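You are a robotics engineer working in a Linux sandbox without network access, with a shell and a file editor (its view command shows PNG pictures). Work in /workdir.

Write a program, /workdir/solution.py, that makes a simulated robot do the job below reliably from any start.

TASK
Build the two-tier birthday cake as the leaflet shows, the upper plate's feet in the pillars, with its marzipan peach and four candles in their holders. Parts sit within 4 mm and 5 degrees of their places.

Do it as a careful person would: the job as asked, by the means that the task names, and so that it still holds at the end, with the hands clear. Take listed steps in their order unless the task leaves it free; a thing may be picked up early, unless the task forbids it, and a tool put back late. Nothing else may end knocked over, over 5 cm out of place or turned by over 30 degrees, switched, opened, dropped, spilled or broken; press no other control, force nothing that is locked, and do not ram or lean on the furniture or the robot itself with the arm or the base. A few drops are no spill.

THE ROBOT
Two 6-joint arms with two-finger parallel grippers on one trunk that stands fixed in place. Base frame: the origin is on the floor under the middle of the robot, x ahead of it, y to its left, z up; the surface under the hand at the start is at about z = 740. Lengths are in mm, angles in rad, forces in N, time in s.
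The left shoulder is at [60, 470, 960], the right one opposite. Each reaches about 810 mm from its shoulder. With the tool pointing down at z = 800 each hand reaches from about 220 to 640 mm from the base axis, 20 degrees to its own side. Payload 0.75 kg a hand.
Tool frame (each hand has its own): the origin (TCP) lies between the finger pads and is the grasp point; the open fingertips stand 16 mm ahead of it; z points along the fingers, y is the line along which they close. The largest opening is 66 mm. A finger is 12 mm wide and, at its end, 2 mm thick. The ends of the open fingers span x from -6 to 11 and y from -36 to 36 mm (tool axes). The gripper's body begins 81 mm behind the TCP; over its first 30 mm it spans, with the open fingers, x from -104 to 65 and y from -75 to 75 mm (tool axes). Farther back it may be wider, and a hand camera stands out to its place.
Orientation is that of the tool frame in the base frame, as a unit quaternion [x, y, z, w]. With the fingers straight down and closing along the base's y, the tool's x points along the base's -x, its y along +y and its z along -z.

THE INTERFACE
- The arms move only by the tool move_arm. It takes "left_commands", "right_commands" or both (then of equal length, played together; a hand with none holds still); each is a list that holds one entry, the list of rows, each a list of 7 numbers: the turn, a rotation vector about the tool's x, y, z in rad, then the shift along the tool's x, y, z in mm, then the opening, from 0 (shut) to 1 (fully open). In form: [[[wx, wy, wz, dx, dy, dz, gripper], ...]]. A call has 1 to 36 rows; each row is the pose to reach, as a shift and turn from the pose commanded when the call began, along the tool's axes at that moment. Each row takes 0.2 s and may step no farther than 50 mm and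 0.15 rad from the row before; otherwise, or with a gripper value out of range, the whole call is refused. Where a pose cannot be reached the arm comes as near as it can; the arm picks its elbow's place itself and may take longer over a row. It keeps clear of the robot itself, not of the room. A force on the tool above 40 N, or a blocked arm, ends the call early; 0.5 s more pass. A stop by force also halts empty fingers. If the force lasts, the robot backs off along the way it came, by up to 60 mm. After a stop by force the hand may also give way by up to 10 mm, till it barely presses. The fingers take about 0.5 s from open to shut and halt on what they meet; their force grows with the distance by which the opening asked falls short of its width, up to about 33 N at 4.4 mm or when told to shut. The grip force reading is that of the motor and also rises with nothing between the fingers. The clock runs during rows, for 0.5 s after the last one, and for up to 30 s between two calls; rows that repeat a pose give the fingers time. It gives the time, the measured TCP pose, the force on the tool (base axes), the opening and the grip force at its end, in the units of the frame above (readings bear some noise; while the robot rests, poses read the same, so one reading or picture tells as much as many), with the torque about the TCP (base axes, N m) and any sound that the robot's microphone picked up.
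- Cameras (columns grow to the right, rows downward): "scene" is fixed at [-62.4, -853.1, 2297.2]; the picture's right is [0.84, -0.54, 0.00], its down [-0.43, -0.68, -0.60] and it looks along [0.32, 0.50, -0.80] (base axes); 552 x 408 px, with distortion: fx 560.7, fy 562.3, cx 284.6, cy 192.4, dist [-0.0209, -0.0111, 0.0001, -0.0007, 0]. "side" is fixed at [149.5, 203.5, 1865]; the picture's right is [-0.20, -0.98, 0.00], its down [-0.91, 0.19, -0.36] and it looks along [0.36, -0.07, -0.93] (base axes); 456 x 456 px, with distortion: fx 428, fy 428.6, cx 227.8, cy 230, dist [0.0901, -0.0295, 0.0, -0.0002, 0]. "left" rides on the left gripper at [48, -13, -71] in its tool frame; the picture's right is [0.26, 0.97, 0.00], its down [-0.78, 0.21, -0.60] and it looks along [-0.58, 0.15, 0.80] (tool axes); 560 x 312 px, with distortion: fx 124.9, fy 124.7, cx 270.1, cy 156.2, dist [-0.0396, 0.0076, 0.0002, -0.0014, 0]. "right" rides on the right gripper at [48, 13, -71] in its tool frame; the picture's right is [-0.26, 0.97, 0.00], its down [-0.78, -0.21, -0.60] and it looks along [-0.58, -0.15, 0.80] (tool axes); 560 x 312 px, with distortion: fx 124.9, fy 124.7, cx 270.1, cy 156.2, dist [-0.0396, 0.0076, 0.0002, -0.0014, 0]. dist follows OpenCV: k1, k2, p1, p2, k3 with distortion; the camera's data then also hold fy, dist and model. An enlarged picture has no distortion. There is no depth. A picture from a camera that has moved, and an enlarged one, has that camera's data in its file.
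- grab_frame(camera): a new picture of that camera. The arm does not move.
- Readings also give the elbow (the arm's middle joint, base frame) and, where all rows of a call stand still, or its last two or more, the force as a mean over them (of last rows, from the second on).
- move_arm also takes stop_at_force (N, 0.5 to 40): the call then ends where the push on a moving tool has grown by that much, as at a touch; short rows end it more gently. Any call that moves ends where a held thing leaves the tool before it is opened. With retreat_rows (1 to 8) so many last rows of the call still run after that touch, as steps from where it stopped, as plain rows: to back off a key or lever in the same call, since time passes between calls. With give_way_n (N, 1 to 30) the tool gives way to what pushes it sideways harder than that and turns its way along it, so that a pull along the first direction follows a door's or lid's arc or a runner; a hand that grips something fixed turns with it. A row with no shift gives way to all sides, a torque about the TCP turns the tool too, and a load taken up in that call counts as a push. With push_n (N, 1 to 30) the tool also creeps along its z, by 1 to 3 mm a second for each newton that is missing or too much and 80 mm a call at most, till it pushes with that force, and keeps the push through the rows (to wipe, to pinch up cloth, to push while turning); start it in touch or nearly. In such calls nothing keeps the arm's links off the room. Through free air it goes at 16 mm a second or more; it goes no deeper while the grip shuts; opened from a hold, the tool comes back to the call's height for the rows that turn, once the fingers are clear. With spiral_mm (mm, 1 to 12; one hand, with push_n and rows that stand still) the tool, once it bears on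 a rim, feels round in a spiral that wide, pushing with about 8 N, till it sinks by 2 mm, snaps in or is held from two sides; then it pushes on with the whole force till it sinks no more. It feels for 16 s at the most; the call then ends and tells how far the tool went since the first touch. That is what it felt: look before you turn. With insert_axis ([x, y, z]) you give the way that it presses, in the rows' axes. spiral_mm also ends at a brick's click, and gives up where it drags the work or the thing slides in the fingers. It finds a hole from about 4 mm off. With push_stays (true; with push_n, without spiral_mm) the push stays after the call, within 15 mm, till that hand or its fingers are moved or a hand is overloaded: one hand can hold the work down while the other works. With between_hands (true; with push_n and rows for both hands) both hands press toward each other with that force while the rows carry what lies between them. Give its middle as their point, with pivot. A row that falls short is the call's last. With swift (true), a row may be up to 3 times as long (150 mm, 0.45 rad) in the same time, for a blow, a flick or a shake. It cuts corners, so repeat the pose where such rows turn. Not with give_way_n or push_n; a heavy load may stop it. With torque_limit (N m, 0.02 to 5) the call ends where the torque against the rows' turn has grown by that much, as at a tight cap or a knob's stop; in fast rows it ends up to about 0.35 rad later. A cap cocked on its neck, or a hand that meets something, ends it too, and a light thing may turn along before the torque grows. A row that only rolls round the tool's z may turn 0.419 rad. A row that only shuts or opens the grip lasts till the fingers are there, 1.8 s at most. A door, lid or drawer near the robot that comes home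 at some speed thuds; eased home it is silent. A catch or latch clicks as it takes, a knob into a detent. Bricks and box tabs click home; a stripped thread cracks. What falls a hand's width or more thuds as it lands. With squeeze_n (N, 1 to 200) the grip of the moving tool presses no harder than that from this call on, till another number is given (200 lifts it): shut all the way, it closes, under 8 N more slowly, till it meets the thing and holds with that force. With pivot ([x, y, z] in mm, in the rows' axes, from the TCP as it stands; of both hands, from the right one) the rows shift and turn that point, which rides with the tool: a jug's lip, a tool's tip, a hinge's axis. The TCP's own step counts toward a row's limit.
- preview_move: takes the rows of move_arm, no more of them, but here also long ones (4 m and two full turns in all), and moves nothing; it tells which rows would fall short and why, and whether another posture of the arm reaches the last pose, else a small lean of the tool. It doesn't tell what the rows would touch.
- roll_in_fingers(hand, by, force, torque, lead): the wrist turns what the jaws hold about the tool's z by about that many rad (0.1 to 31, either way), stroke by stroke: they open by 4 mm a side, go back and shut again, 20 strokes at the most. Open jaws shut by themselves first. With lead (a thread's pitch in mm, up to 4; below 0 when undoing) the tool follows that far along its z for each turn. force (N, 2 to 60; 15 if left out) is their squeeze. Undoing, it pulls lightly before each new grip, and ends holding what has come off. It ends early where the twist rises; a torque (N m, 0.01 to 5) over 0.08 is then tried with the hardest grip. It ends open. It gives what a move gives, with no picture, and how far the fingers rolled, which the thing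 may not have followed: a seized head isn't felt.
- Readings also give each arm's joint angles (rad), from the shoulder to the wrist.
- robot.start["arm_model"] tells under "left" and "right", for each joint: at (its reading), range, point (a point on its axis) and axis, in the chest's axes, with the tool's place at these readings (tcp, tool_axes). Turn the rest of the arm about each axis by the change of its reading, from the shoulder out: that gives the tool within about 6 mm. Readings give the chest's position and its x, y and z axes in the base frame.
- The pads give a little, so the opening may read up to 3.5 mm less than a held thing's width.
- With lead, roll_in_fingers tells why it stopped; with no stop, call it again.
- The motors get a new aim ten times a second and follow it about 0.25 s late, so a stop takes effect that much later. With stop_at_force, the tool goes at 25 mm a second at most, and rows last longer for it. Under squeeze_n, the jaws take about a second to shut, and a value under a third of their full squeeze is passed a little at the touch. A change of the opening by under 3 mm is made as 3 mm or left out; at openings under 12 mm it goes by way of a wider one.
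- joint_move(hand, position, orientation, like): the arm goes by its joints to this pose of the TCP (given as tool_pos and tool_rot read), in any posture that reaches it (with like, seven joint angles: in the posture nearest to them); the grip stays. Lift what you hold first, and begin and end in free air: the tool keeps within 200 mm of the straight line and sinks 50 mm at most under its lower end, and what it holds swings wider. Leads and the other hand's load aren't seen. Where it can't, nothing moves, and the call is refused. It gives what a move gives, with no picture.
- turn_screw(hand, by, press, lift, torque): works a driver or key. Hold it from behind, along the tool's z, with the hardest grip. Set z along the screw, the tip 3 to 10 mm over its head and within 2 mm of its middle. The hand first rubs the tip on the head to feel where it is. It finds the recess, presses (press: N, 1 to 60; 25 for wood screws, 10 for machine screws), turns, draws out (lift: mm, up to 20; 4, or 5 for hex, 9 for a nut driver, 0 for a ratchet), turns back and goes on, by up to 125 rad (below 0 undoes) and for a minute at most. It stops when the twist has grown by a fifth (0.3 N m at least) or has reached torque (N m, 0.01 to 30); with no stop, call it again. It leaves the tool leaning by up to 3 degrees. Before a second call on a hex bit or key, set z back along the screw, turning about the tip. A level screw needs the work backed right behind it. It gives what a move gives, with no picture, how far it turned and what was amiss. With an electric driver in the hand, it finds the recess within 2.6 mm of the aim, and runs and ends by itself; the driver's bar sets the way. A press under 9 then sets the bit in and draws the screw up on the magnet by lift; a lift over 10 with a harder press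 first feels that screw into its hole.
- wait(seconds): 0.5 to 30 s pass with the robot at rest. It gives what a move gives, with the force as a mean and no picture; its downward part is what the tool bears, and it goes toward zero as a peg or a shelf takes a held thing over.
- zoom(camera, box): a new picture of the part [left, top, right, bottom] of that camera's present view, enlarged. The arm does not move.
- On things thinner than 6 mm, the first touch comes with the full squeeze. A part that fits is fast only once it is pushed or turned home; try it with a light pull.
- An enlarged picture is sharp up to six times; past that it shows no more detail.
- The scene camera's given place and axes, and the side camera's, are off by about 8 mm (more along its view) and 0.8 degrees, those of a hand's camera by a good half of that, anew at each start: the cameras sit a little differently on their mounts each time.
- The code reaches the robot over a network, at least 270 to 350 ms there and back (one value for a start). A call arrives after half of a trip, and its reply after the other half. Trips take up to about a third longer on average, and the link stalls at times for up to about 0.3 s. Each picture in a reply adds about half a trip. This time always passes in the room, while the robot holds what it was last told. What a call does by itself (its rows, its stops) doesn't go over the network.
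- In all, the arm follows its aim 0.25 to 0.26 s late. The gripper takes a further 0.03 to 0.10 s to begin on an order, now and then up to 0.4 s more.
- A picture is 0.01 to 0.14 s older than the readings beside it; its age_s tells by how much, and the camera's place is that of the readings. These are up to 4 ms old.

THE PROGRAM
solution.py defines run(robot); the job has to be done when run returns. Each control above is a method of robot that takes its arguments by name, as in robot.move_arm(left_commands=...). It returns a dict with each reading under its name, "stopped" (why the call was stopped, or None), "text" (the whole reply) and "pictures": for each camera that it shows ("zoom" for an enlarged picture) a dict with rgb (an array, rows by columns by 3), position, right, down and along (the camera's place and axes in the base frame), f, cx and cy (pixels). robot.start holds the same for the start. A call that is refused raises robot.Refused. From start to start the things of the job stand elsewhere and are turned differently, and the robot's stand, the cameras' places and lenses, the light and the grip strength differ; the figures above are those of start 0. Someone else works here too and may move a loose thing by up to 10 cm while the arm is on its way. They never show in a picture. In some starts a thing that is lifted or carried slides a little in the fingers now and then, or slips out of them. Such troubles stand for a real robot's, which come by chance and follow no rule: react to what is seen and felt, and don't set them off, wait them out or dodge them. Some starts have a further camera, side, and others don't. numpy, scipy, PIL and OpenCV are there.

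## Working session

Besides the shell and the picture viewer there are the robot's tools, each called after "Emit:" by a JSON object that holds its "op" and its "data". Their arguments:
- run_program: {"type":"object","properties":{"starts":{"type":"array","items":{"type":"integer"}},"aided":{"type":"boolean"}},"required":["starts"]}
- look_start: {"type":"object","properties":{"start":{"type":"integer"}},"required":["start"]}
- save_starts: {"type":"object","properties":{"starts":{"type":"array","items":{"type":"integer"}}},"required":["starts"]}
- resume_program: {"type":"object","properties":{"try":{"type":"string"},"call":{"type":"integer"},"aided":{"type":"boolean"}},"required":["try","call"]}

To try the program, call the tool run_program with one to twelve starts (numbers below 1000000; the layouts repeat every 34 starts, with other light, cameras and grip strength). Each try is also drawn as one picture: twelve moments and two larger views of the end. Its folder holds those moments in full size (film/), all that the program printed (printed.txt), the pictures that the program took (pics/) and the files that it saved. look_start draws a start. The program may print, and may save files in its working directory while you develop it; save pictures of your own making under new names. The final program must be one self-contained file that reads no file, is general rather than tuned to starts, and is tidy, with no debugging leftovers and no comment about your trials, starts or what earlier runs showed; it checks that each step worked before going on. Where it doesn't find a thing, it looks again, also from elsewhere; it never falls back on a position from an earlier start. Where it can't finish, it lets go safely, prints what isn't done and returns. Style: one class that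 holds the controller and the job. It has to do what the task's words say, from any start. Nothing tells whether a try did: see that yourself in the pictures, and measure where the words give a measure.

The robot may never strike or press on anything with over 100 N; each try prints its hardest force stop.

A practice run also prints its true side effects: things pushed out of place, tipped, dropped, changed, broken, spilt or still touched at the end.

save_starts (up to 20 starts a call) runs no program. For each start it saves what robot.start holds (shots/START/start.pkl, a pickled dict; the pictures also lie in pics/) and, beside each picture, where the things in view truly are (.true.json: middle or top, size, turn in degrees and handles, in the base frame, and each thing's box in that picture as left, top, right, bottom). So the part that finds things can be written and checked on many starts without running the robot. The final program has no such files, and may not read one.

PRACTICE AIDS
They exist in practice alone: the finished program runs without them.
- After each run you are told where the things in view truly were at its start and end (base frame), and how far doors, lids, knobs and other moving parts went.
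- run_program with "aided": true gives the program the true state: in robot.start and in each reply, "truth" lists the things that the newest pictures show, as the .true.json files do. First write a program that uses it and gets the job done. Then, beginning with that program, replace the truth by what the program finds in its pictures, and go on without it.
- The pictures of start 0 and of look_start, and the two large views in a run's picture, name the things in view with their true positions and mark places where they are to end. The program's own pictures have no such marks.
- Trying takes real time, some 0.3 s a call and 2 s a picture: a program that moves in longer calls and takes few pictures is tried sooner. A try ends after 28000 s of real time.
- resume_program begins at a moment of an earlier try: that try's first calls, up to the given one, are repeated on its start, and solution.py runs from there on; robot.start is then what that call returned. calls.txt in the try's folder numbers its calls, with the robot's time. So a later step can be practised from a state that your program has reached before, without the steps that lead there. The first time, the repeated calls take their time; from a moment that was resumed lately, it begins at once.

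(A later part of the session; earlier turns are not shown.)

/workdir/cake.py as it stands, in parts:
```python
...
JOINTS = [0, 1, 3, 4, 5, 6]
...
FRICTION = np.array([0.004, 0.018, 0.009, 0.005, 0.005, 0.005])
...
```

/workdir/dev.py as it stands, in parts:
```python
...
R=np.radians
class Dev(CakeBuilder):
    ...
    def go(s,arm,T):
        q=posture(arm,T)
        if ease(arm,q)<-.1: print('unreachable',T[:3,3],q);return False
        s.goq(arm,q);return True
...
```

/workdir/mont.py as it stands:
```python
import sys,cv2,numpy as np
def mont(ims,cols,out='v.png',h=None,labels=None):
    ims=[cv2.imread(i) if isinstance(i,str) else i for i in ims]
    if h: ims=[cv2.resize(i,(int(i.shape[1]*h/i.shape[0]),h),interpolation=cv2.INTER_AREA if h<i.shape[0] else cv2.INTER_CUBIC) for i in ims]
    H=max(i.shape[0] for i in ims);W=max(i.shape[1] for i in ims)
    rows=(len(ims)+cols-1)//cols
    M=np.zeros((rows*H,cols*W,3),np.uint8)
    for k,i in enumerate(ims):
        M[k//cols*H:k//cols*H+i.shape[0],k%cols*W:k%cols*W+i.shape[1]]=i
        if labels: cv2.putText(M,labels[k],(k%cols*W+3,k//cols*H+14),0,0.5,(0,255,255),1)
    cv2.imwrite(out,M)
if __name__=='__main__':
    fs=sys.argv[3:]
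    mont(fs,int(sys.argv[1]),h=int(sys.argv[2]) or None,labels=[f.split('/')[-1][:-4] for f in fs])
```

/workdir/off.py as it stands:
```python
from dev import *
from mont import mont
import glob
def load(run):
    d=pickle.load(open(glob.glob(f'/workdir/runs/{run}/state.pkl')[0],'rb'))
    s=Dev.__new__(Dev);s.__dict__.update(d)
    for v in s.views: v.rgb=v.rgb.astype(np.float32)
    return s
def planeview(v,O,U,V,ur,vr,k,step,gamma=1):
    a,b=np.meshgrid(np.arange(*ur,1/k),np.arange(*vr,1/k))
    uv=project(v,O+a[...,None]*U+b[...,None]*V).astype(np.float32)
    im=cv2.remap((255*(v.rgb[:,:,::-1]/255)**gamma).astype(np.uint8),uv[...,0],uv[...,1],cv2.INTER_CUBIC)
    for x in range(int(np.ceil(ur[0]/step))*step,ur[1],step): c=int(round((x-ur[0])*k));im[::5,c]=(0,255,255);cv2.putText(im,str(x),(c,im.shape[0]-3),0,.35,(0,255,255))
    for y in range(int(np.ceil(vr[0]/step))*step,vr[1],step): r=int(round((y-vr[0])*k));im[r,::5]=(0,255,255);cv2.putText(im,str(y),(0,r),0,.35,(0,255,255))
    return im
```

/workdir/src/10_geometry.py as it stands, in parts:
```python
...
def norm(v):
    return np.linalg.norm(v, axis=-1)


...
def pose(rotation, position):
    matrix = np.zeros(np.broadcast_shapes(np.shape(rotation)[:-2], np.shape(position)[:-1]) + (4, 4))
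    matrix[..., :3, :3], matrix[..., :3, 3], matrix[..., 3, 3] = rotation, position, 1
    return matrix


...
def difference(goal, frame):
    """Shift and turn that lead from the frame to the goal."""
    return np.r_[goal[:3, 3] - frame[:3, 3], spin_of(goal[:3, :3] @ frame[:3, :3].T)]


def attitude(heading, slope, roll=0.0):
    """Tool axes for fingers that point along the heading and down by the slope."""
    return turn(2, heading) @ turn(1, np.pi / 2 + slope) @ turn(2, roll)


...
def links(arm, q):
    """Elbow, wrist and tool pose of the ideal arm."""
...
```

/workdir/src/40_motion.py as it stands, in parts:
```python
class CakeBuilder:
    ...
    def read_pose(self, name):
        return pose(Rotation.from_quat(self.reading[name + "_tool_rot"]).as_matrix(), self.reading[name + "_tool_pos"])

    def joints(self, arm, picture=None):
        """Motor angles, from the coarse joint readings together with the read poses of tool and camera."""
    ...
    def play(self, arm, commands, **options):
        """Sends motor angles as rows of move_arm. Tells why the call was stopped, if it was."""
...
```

View /workdir/v.png

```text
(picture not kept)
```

```bash
cd /workdir
cat > solution.py <<'E'
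import sys,os; sys.path.insert(0,'/workdir')
from dev import *
def run(robot):
    s=Dev(robot);a=s.L;log=[]
    def rec(tag): log.append((tag,a.command.copy(),np.array(s.reading['left_joint angles'])[JOINTS],s.joints(a),s.read_pose('left')))
    T=pose(attitude(R(-20),R(55)),[540,130,980]);s.go(a,T);q=a.command.copy()
    for k in range(10): s.play(a,[q]*2);rec('zero')
    for k in range(12): s.play(a,[q+(k%2)*2e-5]*2);rec('tiny')
    for k in range(12): s.play(a,[q+(k%2)*.0005]*2);rec('small')
    for k in range(12): s.play(a,[q-FRICTION*3]*2+[q]*3);rec('back')
    for k in range(12): s.play(a,[q-FRICTION*3]*2+[q]*1);rec('back1')
    for k in range(12): s.play(a,[q-FRICTION*3]*2+[q]*8);rec('back8')
    for k in range(12): s.play(a,[q-FRICTION*3]*2+[q]*3+[q-FRICTION]);rec('centre')
    for sg in (1,-1,1):
        for k in range(16): q=q+sg*np.array([.0015,.004,.002,.003,.002,.003]);s.play(a,[q]*2);rec('ramp%d'%sg)
    pickle.dump(log,open('log.pkl','wb'))
E
```

```text
(no output)
```

Emit:
{"op": "run_program", "data": {"starts": [20]}}

```text
start 20: the program ran to its end; ended at 225 s after 131 calls; force stops 0; side effects: none; picture: runs/007_start20/film.png
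truly, at the start (base frame, mm): cake pillar middle [428.0, 344.0, 803.0], turned -117.0 degrees; cake pillar middle [405.0, 300.0, 803.0], turned -117.0 degrees; cake pillar middle [472.0, 321.0, 803.0], turned -117.0 degrees; cake pillar middle [449.0, 277.0, 803.0], turned -117.0 degrees; small cake middle [635.0, 451.0, 804.0], turned -58.0 degrees; candle holder middle [603.0, -272.0, 748.0], turned 136.0 degrees; birthday candle middle [509.0, -113.0, 776.0], turned -90.0 degrees; candle holder middle [556.0, -157.0, 748.0], turned 124.0 degrees; birthday candle middle [509.0, -158.0, 776.0], turned -90.0 degrees; candle holder middle [410.0, -287.0, 747.0], turned 175.0 degrees; birthday candle middle [509.0, -203.0, 776.0], turned -90.0 degrees; candle holder middle [386.0, -240.0, 748.0], turned -21.0 degrees; birthday candle middle [509.0, -248.0, 776.0], turned -90.0 degrees; marzipan peach middle [419.0, -223.0, 761.0], turned -27.0 degrees; large cake middle [529.0, 80.0, 781.0], turned -90.0 degrees; candle block middle [484.0, -200.0, 753.0], turned -90.0 degrees
truly, at the end (base frame, mm): cake pillar middle [428.0, 344.0, 803.0], turned -117.0 degrees; cake pillar middle [405.0, 300.0, 803.0], turned -117.0 degrees; cake pillar middle [472.0, 321.0, 803.0], turned -117.0 degrees; cake pillar middle [449.0, 277.0, 803.0], turned -117.0 degrees; small cake middle [635.0, 451.0, 804.0], turned -58.0 degrees; candle holder middle [603.0, -272.0, 748.0], turned 136.0 degrees; birthday candle middle [509.0, -113.0, 776.0], turned -90.0 degrees; candle holder middle [556.0, -157.0, 748.0], turned 124.0 degrees; birthday candle middle [509.0, -158.0, 776.0], turned -90.0 degrees; candle holder middle [410.0, -287.0, 747.0], turned 175.0 degrees; birthday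 candle middle [509.0, -203.0, 776.0], turned -90.0 degrees; candle holder middle [386.0, -240.0, 748.0], turned -21.0 degrees; birthday candle middle [509.0, -248.0, 776.0], turned -90.0 degrees; marzipan peach middle [419.0, -223.0, 761.0], turned -27.0 degrees; large cake middle [529.0, 80.0, 781.0], turned -90.0 degrees; pillar block middle [439.0, 311.0, 760.0], turned -117.0 degrees
```

```bash
cd /workdir; python3 - <<'E'
from off import *
log=pickle.load(open('runs/007_start20/log.pkl','rb'));u0=log[0][1]
for tag in dict.fromkeys(l[0] for l in log):
    L=[l for l in log if l[0]==tag]
    if 'ramp' in tag: continue
    P=np.array([difference(l[4],L[0][4]) for l in L[1:]])
    print(tag,'e',(np.mean([l[1]-l[3] for l in L[1:]],0)*1000).round(1),'sd raw',(np.std([l[2] for l in L[1:]],0)*1000).round(1),'fused',(np.std([l[3] for l in L[1:]],0)*1000).round(1),'pos',P[:,:3].std(0),P[:,3:].std(0)*1000)
for l in log:
    if 'ramp' in l[0] or l[0] in('back',): print(l[0],((l[3]-u0)*1000).round(1),((l[1]-l[3])*1000).round(1))
E
```

```text
zero e [ 1.  -4.7  1.  -5.1 -3.6  1.1] sd raw [0.  0.  0.4 0.  0.  0. ] fused [0.2 0.2 0.3 0.1 0.1 0. ] pos [0.14 0.1  0.23] [0.69 0.72 0.16]
tiny e [ 0.6 -4.6  1.7 -5.2 -3.9  1.1] sd raw [0.  0.  0.  0.  0.4 0. ] fused [0.1 0.  0.1 0.  0.3 0. ] pos [0.05 0.06 0.  ] [0. 0. 0.]
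small e [ 0.7 -4.4  1.  -5.4 -3.3  0.9] sd raw [0.  0.  0.4 0.  0.  0.8] fused [0.1 0.1 0.4 0.1 0.1 0.6] pos [0.1  0.06 0.19] [0. 0. 0.]
back e [ 2.9  9.9  7.2 -5.7 -0.9  3.8] sd raw [1.9 2.6 5.6 2.8 3.8 4.3] fused [1.8 2.5 5.5 2.8 3.9 4.3] pos [0.83 0.7  0.81] [2.38 1.72 3.13]
back1 e [ 3.2 11.3  8.9 -5.1 -1.2  6.3] sd raw [2.7 1.9 5.1 2.8 4.6 4.8] fused [2.8 2.  5.  2.8 4.7 4.6] pos [0.76 1.21 0.96] [1.36 1.96 2.58]
back8 e [ 2.8 12.9  2.3 -4.9  0.1  3.6] sd raw [2.4 4.4 5.  4.4 1.9 4.3] fused [2.3 4.3 5.1 4.4 1.9 4.3] pos [1.14 0.92 1.09] [2.4  2.66 2.18]
centre e [-0.  -6.9 -2.5 -8.7 -4.8  2.3] sd raw [1.7 2.9 5.9 3.3 2.6 4.9] fused [1.7 2.8 5.8 3.3 2.7 4.9] pos [1.1  0.62 0.98] [2.17 2.97 2.09]
back [ -4.6 -14.3  -0.5   6.9  -3.3  -8.5] [ 4.6 14.3  0.5 -6.9  3.3  8.5]
back [ -1.4 -10.7  -8.    7.    4.7  -2.1] [ 1.4 10.7  8.  -7.  -4.7  2.1]
back [ -2.2 -14.3  -1.6   4.5  -2.4  -8.2] [ 2.2 14.3  1.6 -4.5  2.4  8.2]
back [-4.7 -8.  -9.   9.3 -0.5 -9.2] [ 4.7  8.   9.  -9.3  0.5  9.2]
back [ -1.2  -8.8 -12.    0.3   7.1   1. ] [ 1.2  8.8 12.  -0.3 -7.1 -1. ]
back [ -4.8  -5.5 -17.8  11.1   6.5  -8.1] [  4.8   5.5  17.8 -11.1  -6.5   8.1]
back [ -0.8 -10.7  -5.8   4.   -0.2   4.6] [ 0.8 10.7  5.8 -4.   0.2 -4.6]
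back [ -0.9 -10.   -8.1   5.4  -0.5  -6.1] [ 0.9 10.   8.1 -5.4  0.5  6.1]
back [ -5.5 -12.9   2.6   7.5  -3.9  -2. ] [ 5.5 12.9 -2.6 -7.5  3.9  2. ]
back [-5.3 -7.5 -7.7  4.2 -2.4 -8.4] [ 5.3  7.5  7.7 -4.2  2.4  8.4]
back [ -2.5  -8.1 -11.2   3.7   4.7  -2.5] [ 2.5  8.1 11.2 -3.7 -4.7  2.5]
back [ -2.4 -12.2  -0.5   5.4  -3.4  -1.3] [ 2.4 12.2  0.5 -5.4  3.4  1.3]
ramp1 [ -2.3 -12.6   4.7  12.1  -0.9  -4.3] [ 3.8 16.6 -2.7 -9.1  2.9  7.3]
ramp1 [-2.1 -9.4  8.1 12.2 -0.5 -4.1] [ 5.1 17.4 -4.1 -6.2  4.5 10.1]
ramp1 [-0.5 -0.7  8.2 14.4  6.7  4.7] [ 5.  12.7 -2.2 -5.4 -0.7  4.3]
ramp1 [ 2.6  1.2 10.  14.4  6.7  9.8] [ 3.4 14.8 -2.  -2.4  1.3  2.2]
ramp1 [ 2.8  8.2 11.9 23.3 11.5 10.8] [ 4.7 11.8 -1.9 -8.3 -1.5  4.2]
ramp1 [ 4.6 10.3 12.2 23.3 11.6 12.8] [ 4.4 13.7 -0.2 -5.3  0.4  5.2]
ramp1 [ 8.1 18.4 12.  25.  15.7 16.7] [ 2.4  9.6  2.  -4.  -1.7  4.3]
ramp1 [ 9.3 19.6 16.6 26.5 15.2 17.9] [ 2.7 12.4 -0.6 -2.5  0.8  6.1]
ramp1 [11.2 23.6 17.  28.4 15.4 21.8] [ 2.3 12.4  1.  -1.4  2.6  5.2]
ramp1 [11.6 31.9 16.7 40.3 24.3 21.7] [  3.4   8.1   3.3 -10.3  -4.3   8.3]
ramp1 [12.9 33.5 16.6 42.  24.4 21.7] [ 3.6 10.5  5.4 -9.  -2.4 11.3]
ramp1 [15.4 41.2 20.2 39.  27.7 35.6] [ 2.6  6.8  3.8 -3.  -3.7  0.4]
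ramp1 [16.8 43.1 19.9 40.2 29.4 37.8] [ 2.7  8.9  6.1 -1.2 -3.4  1.2]
ramp1 [16.8 43.9 21.6 52.9 29.2 37.5] [  4.2  12.1   6.4 -10.9  -1.2   4.5]
ramp1 [18.3 46.3 25.9 53.1 29.3 38.7] [ 4.2 13.7  4.1 -8.1  0.7  6.3]
ramp1 [21.7 53.  26.6 52.6 29.2 44.4] [ 2.3 11.   5.4 -4.6  2.8  3.6]
ramp-1 [21.9 53.4 27.3 49.  32.9 44.8] [ 0.6  6.6  2.7 -4.  -2.9  0.2]
ramp-1 [22.  53.5 27.  49.  34.4 44.8] [-1.   2.5  1.  -7.  -6.4 -2.8]
ramp-1 [20.7 53.8 27.1 49.2 27.5 38.6] [ -1.2  -1.8  -1.1 -10.2  -1.5   0.4]
ramp-1 [20.1 53.8 27.3 45.6 27.4 37.5] [-2.1 -5.8 -3.3 -9.6 -3.4 -1.5]
ramp-1 [18.4 53.4 27.  45.8 27.4 37.6] [ -1.9  -9.4  -5.  -12.8  -5.4  -4.6]
ramp-1 [16.3 53.1 23.9 40.4 25.4 26.9] [ -1.3 -13.1  -3.9 -10.4  -5.4   3.1]
ramp-1 [15.8 53.4 22.2 32.2 24.6 26.6] [ -2.3 -17.4  -4.2  -5.2  -6.6   0.4]
ramp-1 [13.7 53.5 20.5 28.1 18.8 26.6] [ -1.7 -21.5  -4.5  -4.1  -2.8  -2.6]
ramp-1 [11.7 53.2 20.2 26.7 18.7 24.9] [ -1.2 -25.2  -6.2  -5.7  -4.7  -3.9]
ramp-1 [ 8.5 52.  15.5 28.7 18.6 11.1] [  0.5 -28.   -3.5 -10.7  -6.6   6.9]
ramp-1 [ 7.5 51.8 13.2 29.8 17.3 10.6] [ -0.  -31.8  -3.2 -14.8  -7.3   4.4]
ramp-1 [ 6.7 51.6 10.4 21.3 15.8  9.9] [ -0.7 -35.6  -2.4  -9.3  -7.8   2.1]
ramp-1 [ 6.2 47.7  5.5 14.1 15.3  9.9] [ -1.7 -35.7   0.5  -5.1  -9.3  -0.9]
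ramp-1 [ 2.1 41.8  5.4 21.  13.6 -2.2] [  0.9 -33.8  -1.4 -15.   -9.6   8.2]
ramp-1 [ 1.8 37.5  5.  12.5 11.5 -1.1] [ -0.3 -33.5  -3.   -9.5  -9.5   4.1]
ramp-1 [ 1.4 34.6  3.1  4.5 11.6 -0.9] [ -1.4 -34.6  -3.1  -4.5 -11.6   0.9]
ramp1 [ 0.7 33.9  2.8 11.3  6.6 -0.8] [  0.8 -29.9  -0.8  -8.3  -4.6   3.8]
ramp1 [ 0.9 33.   1.5 12.2  8.5 -1.3] [  2.1 -25.    2.5  -6.2  -4.5   7.3]
ramp1 [ 1.2 32.5  1.3 19.   8.6  0.8] [  3.3 -20.5   4.7 -10.   -2.6   8.2]
ramp1 [ 1.3 31.8  4.4 22.6  8.1  0.5] [  4.7 -15.8   3.6 -10.6  -0.1  11.5]
ramp1 [ 6.  31.9  5.  18.3 13.6 14.8] [  1.5 -11.9   5.   -3.3  -3.6   0.2]
ramp1 [ 8.2 30.9  5.4 18.2 13.8 18. ] [ 0.8 -6.9  6.6 -0.2 -1.8  0. ]
ramp1 [ 8.3 30.9  6.2 25.1 18.6 17.7] [ 2.2 -2.9  7.8 -4.1 -4.6  3.3]
ramp1 [ 8.8 30.9  8.2 28.4 18.5 18. ] [ 3.2  1.1  7.8 -4.4 -2.5  6. ]
ramp1 [ 9.5 31.   8.5 30.1 20.8 17.5] [ 4.   5.   9.5 -3.1 -2.8  9.5]
ramp1 [10.2 32.1 12.  42.2 20.5 19.5] [  4.8   7.9   8.  -12.2  -0.5  10.5]
ramp1 [11.4 32.6 14.9 42.3 22.4 19.8] [ 5.1 11.4  7.1 -9.3 -0.4 13.2]
ramp1 [13.1 38.1 15.6 43.9 24.4 30.5] [ 4.9  9.9  8.4 -7.9 -0.4  5.5]
ramp1 [16.6 44.4 17.2 43.9 25.8 35.3] [ 2.9  7.6  8.8 -4.9  0.2  3.7]
ramp1 [16.9 48.4 20.1 53.2 27.4 35.6] [  4.1   7.6   7.9 -11.2   0.6   6.4]
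ramp1 [18.2 49.8 21.7 52.9 29.3 37.5] [ 4.3 10.2  8.3 -7.9  0.7  7.5]
ramp1 [21.9 50.3 30.8 52.6 29.4 44.4] [ 2.1 13.7  1.2 -4.6  2.6  3.6]
```

```bash
cd /workdir; cat > solution.py <<'E'
import sys,os; sys.path.insert(0,'/workdir')
from dev import *
def run(robot):
    s=Dev(robot);a=s.L;log=[]
    def rec(tag): log.append((tag,a.command.copy(),np.array(s.reading['left_joint angles'])[JOINTS],s.joints(a),s.read_pose('left')))
    T=pose(attitude(R(-20),R(55)),[540,130,1000]);s.go(a,T);q0=a.command.copy()
    d=np.array([.0015,.004,.002,.003,.002,.003]);d/=norm(difference(links(a,q0+d)[2],links(a,q0)[2])[:3])
    for st,n in ((.4,1),(1,1),(2,1),(.15,10),(.4,8),(1,3)):
        q=q0.copy();s.play(a,[q-FRICTION*3]*2+[q]*3)
        for k in range(3): q=q+d*1.;s.play(a,[q])
        for k in range(14): s.play(a,[q+d*st*(i+1) for i in range(n)]);q=a.command.copy();rec('ramp %.2f x%d'%(st,n))
    q=q0
    for st in (.1,.4,1):
        for k in range(12): s.play(a,[q-FRICTION*4]*2+[q-d*st*i for i in (5,4,3,2,1,0)]);rec('ease %.1f'%st)
    for st in (.1,.4):
        for k in range(12): s.play(a,[q-FRICTION*4]*2+[q-d*st*6]);s.play(a,[q-d*st*i for i in (5,4,3,2,1,0)]);rec('ease2 %.1f'%st)
    for tag in dict.fromkeys(l[0] for l in log):
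        L=[l for l in log if l[0]==tag][2:]
        P=np.array([difference(l[4],links(a,l[1])[2]) for l in L])
        print(tag,'e',(np.mean([l[1]-l[3] for l in L],0)*1000).round(1),(np.std([l[1]-l[3] for l in L],0)*1000).round(1),'pos',P[:,:3].std(0))
    pickle.dump(log,open('log.pkl','wb'))
E
```

```text
(no output)
```

Emit:
{"op": "run_program", "data": {"starts": [20]}}

```text
start 20: the program ran to its end; ended at 378 s after 193 calls; force stops 0; side effects: none; picture: runs/008_start20/film.png
truly, at the start (base frame, mm): cake pillar middle [428.0, 344.0, 803.0], turned -117.0 degrees; cake pillar middle [405.0, 300.0, 803.0], turned -117.0 degrees; cake pillar middle [472.0, 321.0, 803.0], turned -117.0 degrees; cake pillar middle [449.0, 277.0, 803.0], turned -117.0 degrees; small cake middle [635.0, 451.0, 804.0], turned -58.0 degrees; candle holder middle [603.0, -272.0, 748.0], turned 136.0 degrees; birthday candle middle [509.0, -113.0, 776.0], turned -90.0 degrees; candle holder middle [556.0, -157.0, 748.0], turned 124.0 degrees; birthday candle middle [509.0, -158.0, 776.0], turned -90.0 degrees; candle holder middle [410.0, -287.0, 747.0], turned 175.0 degrees; birthday candle middle [509.0, -203.0, 776.0], turned -90.0 degrees; candle holder middle [386.0, -240.0, 748.0], turned -21.0 degrees; birthday candle middle [509.0, -248.0, 776.0], turned -90.0 degrees; marzipan peach middle [419.0, -223.0, 761.0], turned -27.0 degrees; large cake middle [529.0, 80.0, 781.0], turned -90.0 degrees; candle block middle [484.0, -200.0, 753.0], turned -90.0 degrees
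truly, at the end (base frame, mm): cake pillar middle [428.0, 344.0, 803.0], turned -117.0 degrees; cake pillar middle [405.0, 300.0, 803.0], turned -117.0 degrees; cake pillar middle [472.0, 321.0, 803.0], turned -117.0 degrees; cake pillar middle [449.0, 277.0, 803.0], turned -117.0 degrees; small cake middle [635.0, 451.0, 804.0], turned -58.0 degrees; candle holder middle [603.0, -272.0, 748.0], turned 136.0 degrees; birthday candle middle [509.0, -113.0, 776.0], turned -90.0 degrees; candle holder middle [556.0, -157.0, 748.0], turned 124.0 degrees; birthday candle middle [509.0, -158.0, 776.0], turned -90.0 degrees; candle holder middle [410.0, -287.0, 747.0], turned 175.0 degrees; birthday candle middle [509.0, -203.0, 776.0], turned -90.0 degrees; candle holder middle [386.0, -240.0, 748.0], turned -21.0 degrees; birthday candle middle [509.0, -248.0, 776.0], turned -90.0 degrees; marzipan peach middle [419.0, -223.0, 761.0], turned -27.0 degrees; large cake middle [529.0, 80.0, 781.0], turned -90.0 degrees; candle block middle [484.0, -200.0, 753.0], turned -90.0 degrees
ramp 0.40 x1 e [ 4.   9.6  0.  -7.7  0.1  5.4] [0.3 1.  0.9 1.3 2.3 1.1] pos [0.45 0.16 0.67]
ramp 1.00 x1 e [ 1.3 12.8  0.3 -4.1 -4.7  3.8] [1.2 1.1 2.2 2.2 3.  4.7] pos [0.31 0.29 0.59]
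ramp 2.00 x1 e [ 1.5 13.   4.1 -4.5 -2.4  2.7] [1.7 1.6 1.3 4.9 1.6 5.8] pos [0.42 0.66 0.89]
ramp 0.15 x10 e [ 0.5 12.2  2.2 -5.8 -6.8  3.1] [1.2 1.5 1.6 2.  2.9 4.4] pos [0.4  0.46 0.9 ]
ramp 0.40 x8 e [ 1.  14.   3.1 -3.1 -4.   2.3] [1.3 1.5 1.8 3.4 2.5 4.6] pos [0.46 0.28 0.7 ]
ramp 1.00 x3 e [ 1.  13.9  4.  -6.6 -4.9  3.9] [0.8 1.6 1.6 3.5 2.3 3.3] pos [0.58 0.36 0.97]
ease 0.1 e [ 2.1 11.3  7.6 -7.1 -3.5  4.2] [1.2 2.8 2.7 1.5 3.  2.8] pos [0.47 0.81 1.07]
ease 0.4 e [ 1.7 11.8  6.5 -6.  -3.9  2.2] [1.4 2.2 4.  3.8 3.2 3.7] pos [0.74 0.63 1.  ]
ease 1.0 e [ 0.5 11.8  8.8 -5.3 -5.4  2.6] [1.4 1.5 2.3 2.7 2.5 3.6] pos [0.7  0.55 1.15]
ease2 0.1 e [ 0.6  9.8  7.8 -6.9 -6.   2.7] [1.7 2.3 4.8 2.7 4.2 2.6] pos [0.72 0.74 1.04]
ease2 0.4 e [ 1.2 11.1  7.3 -7.2 -5.6  2.6] [1.4 1.3 3.  2.3 3.2 3. ] pos [0.56 0.57 1.45]
```

```bash
cd /workdir; ls
```

```text
__pycache__
base.py
build.py
cake.py
cal1.py
cal2.pkl
cal2.py
cal3.py
cal4.py
dev.py
kin.py
mont.py
off.py
pics
runs
shots
solution.py
src
start0
summ.py
summ.txt
truth.py
v.png
```

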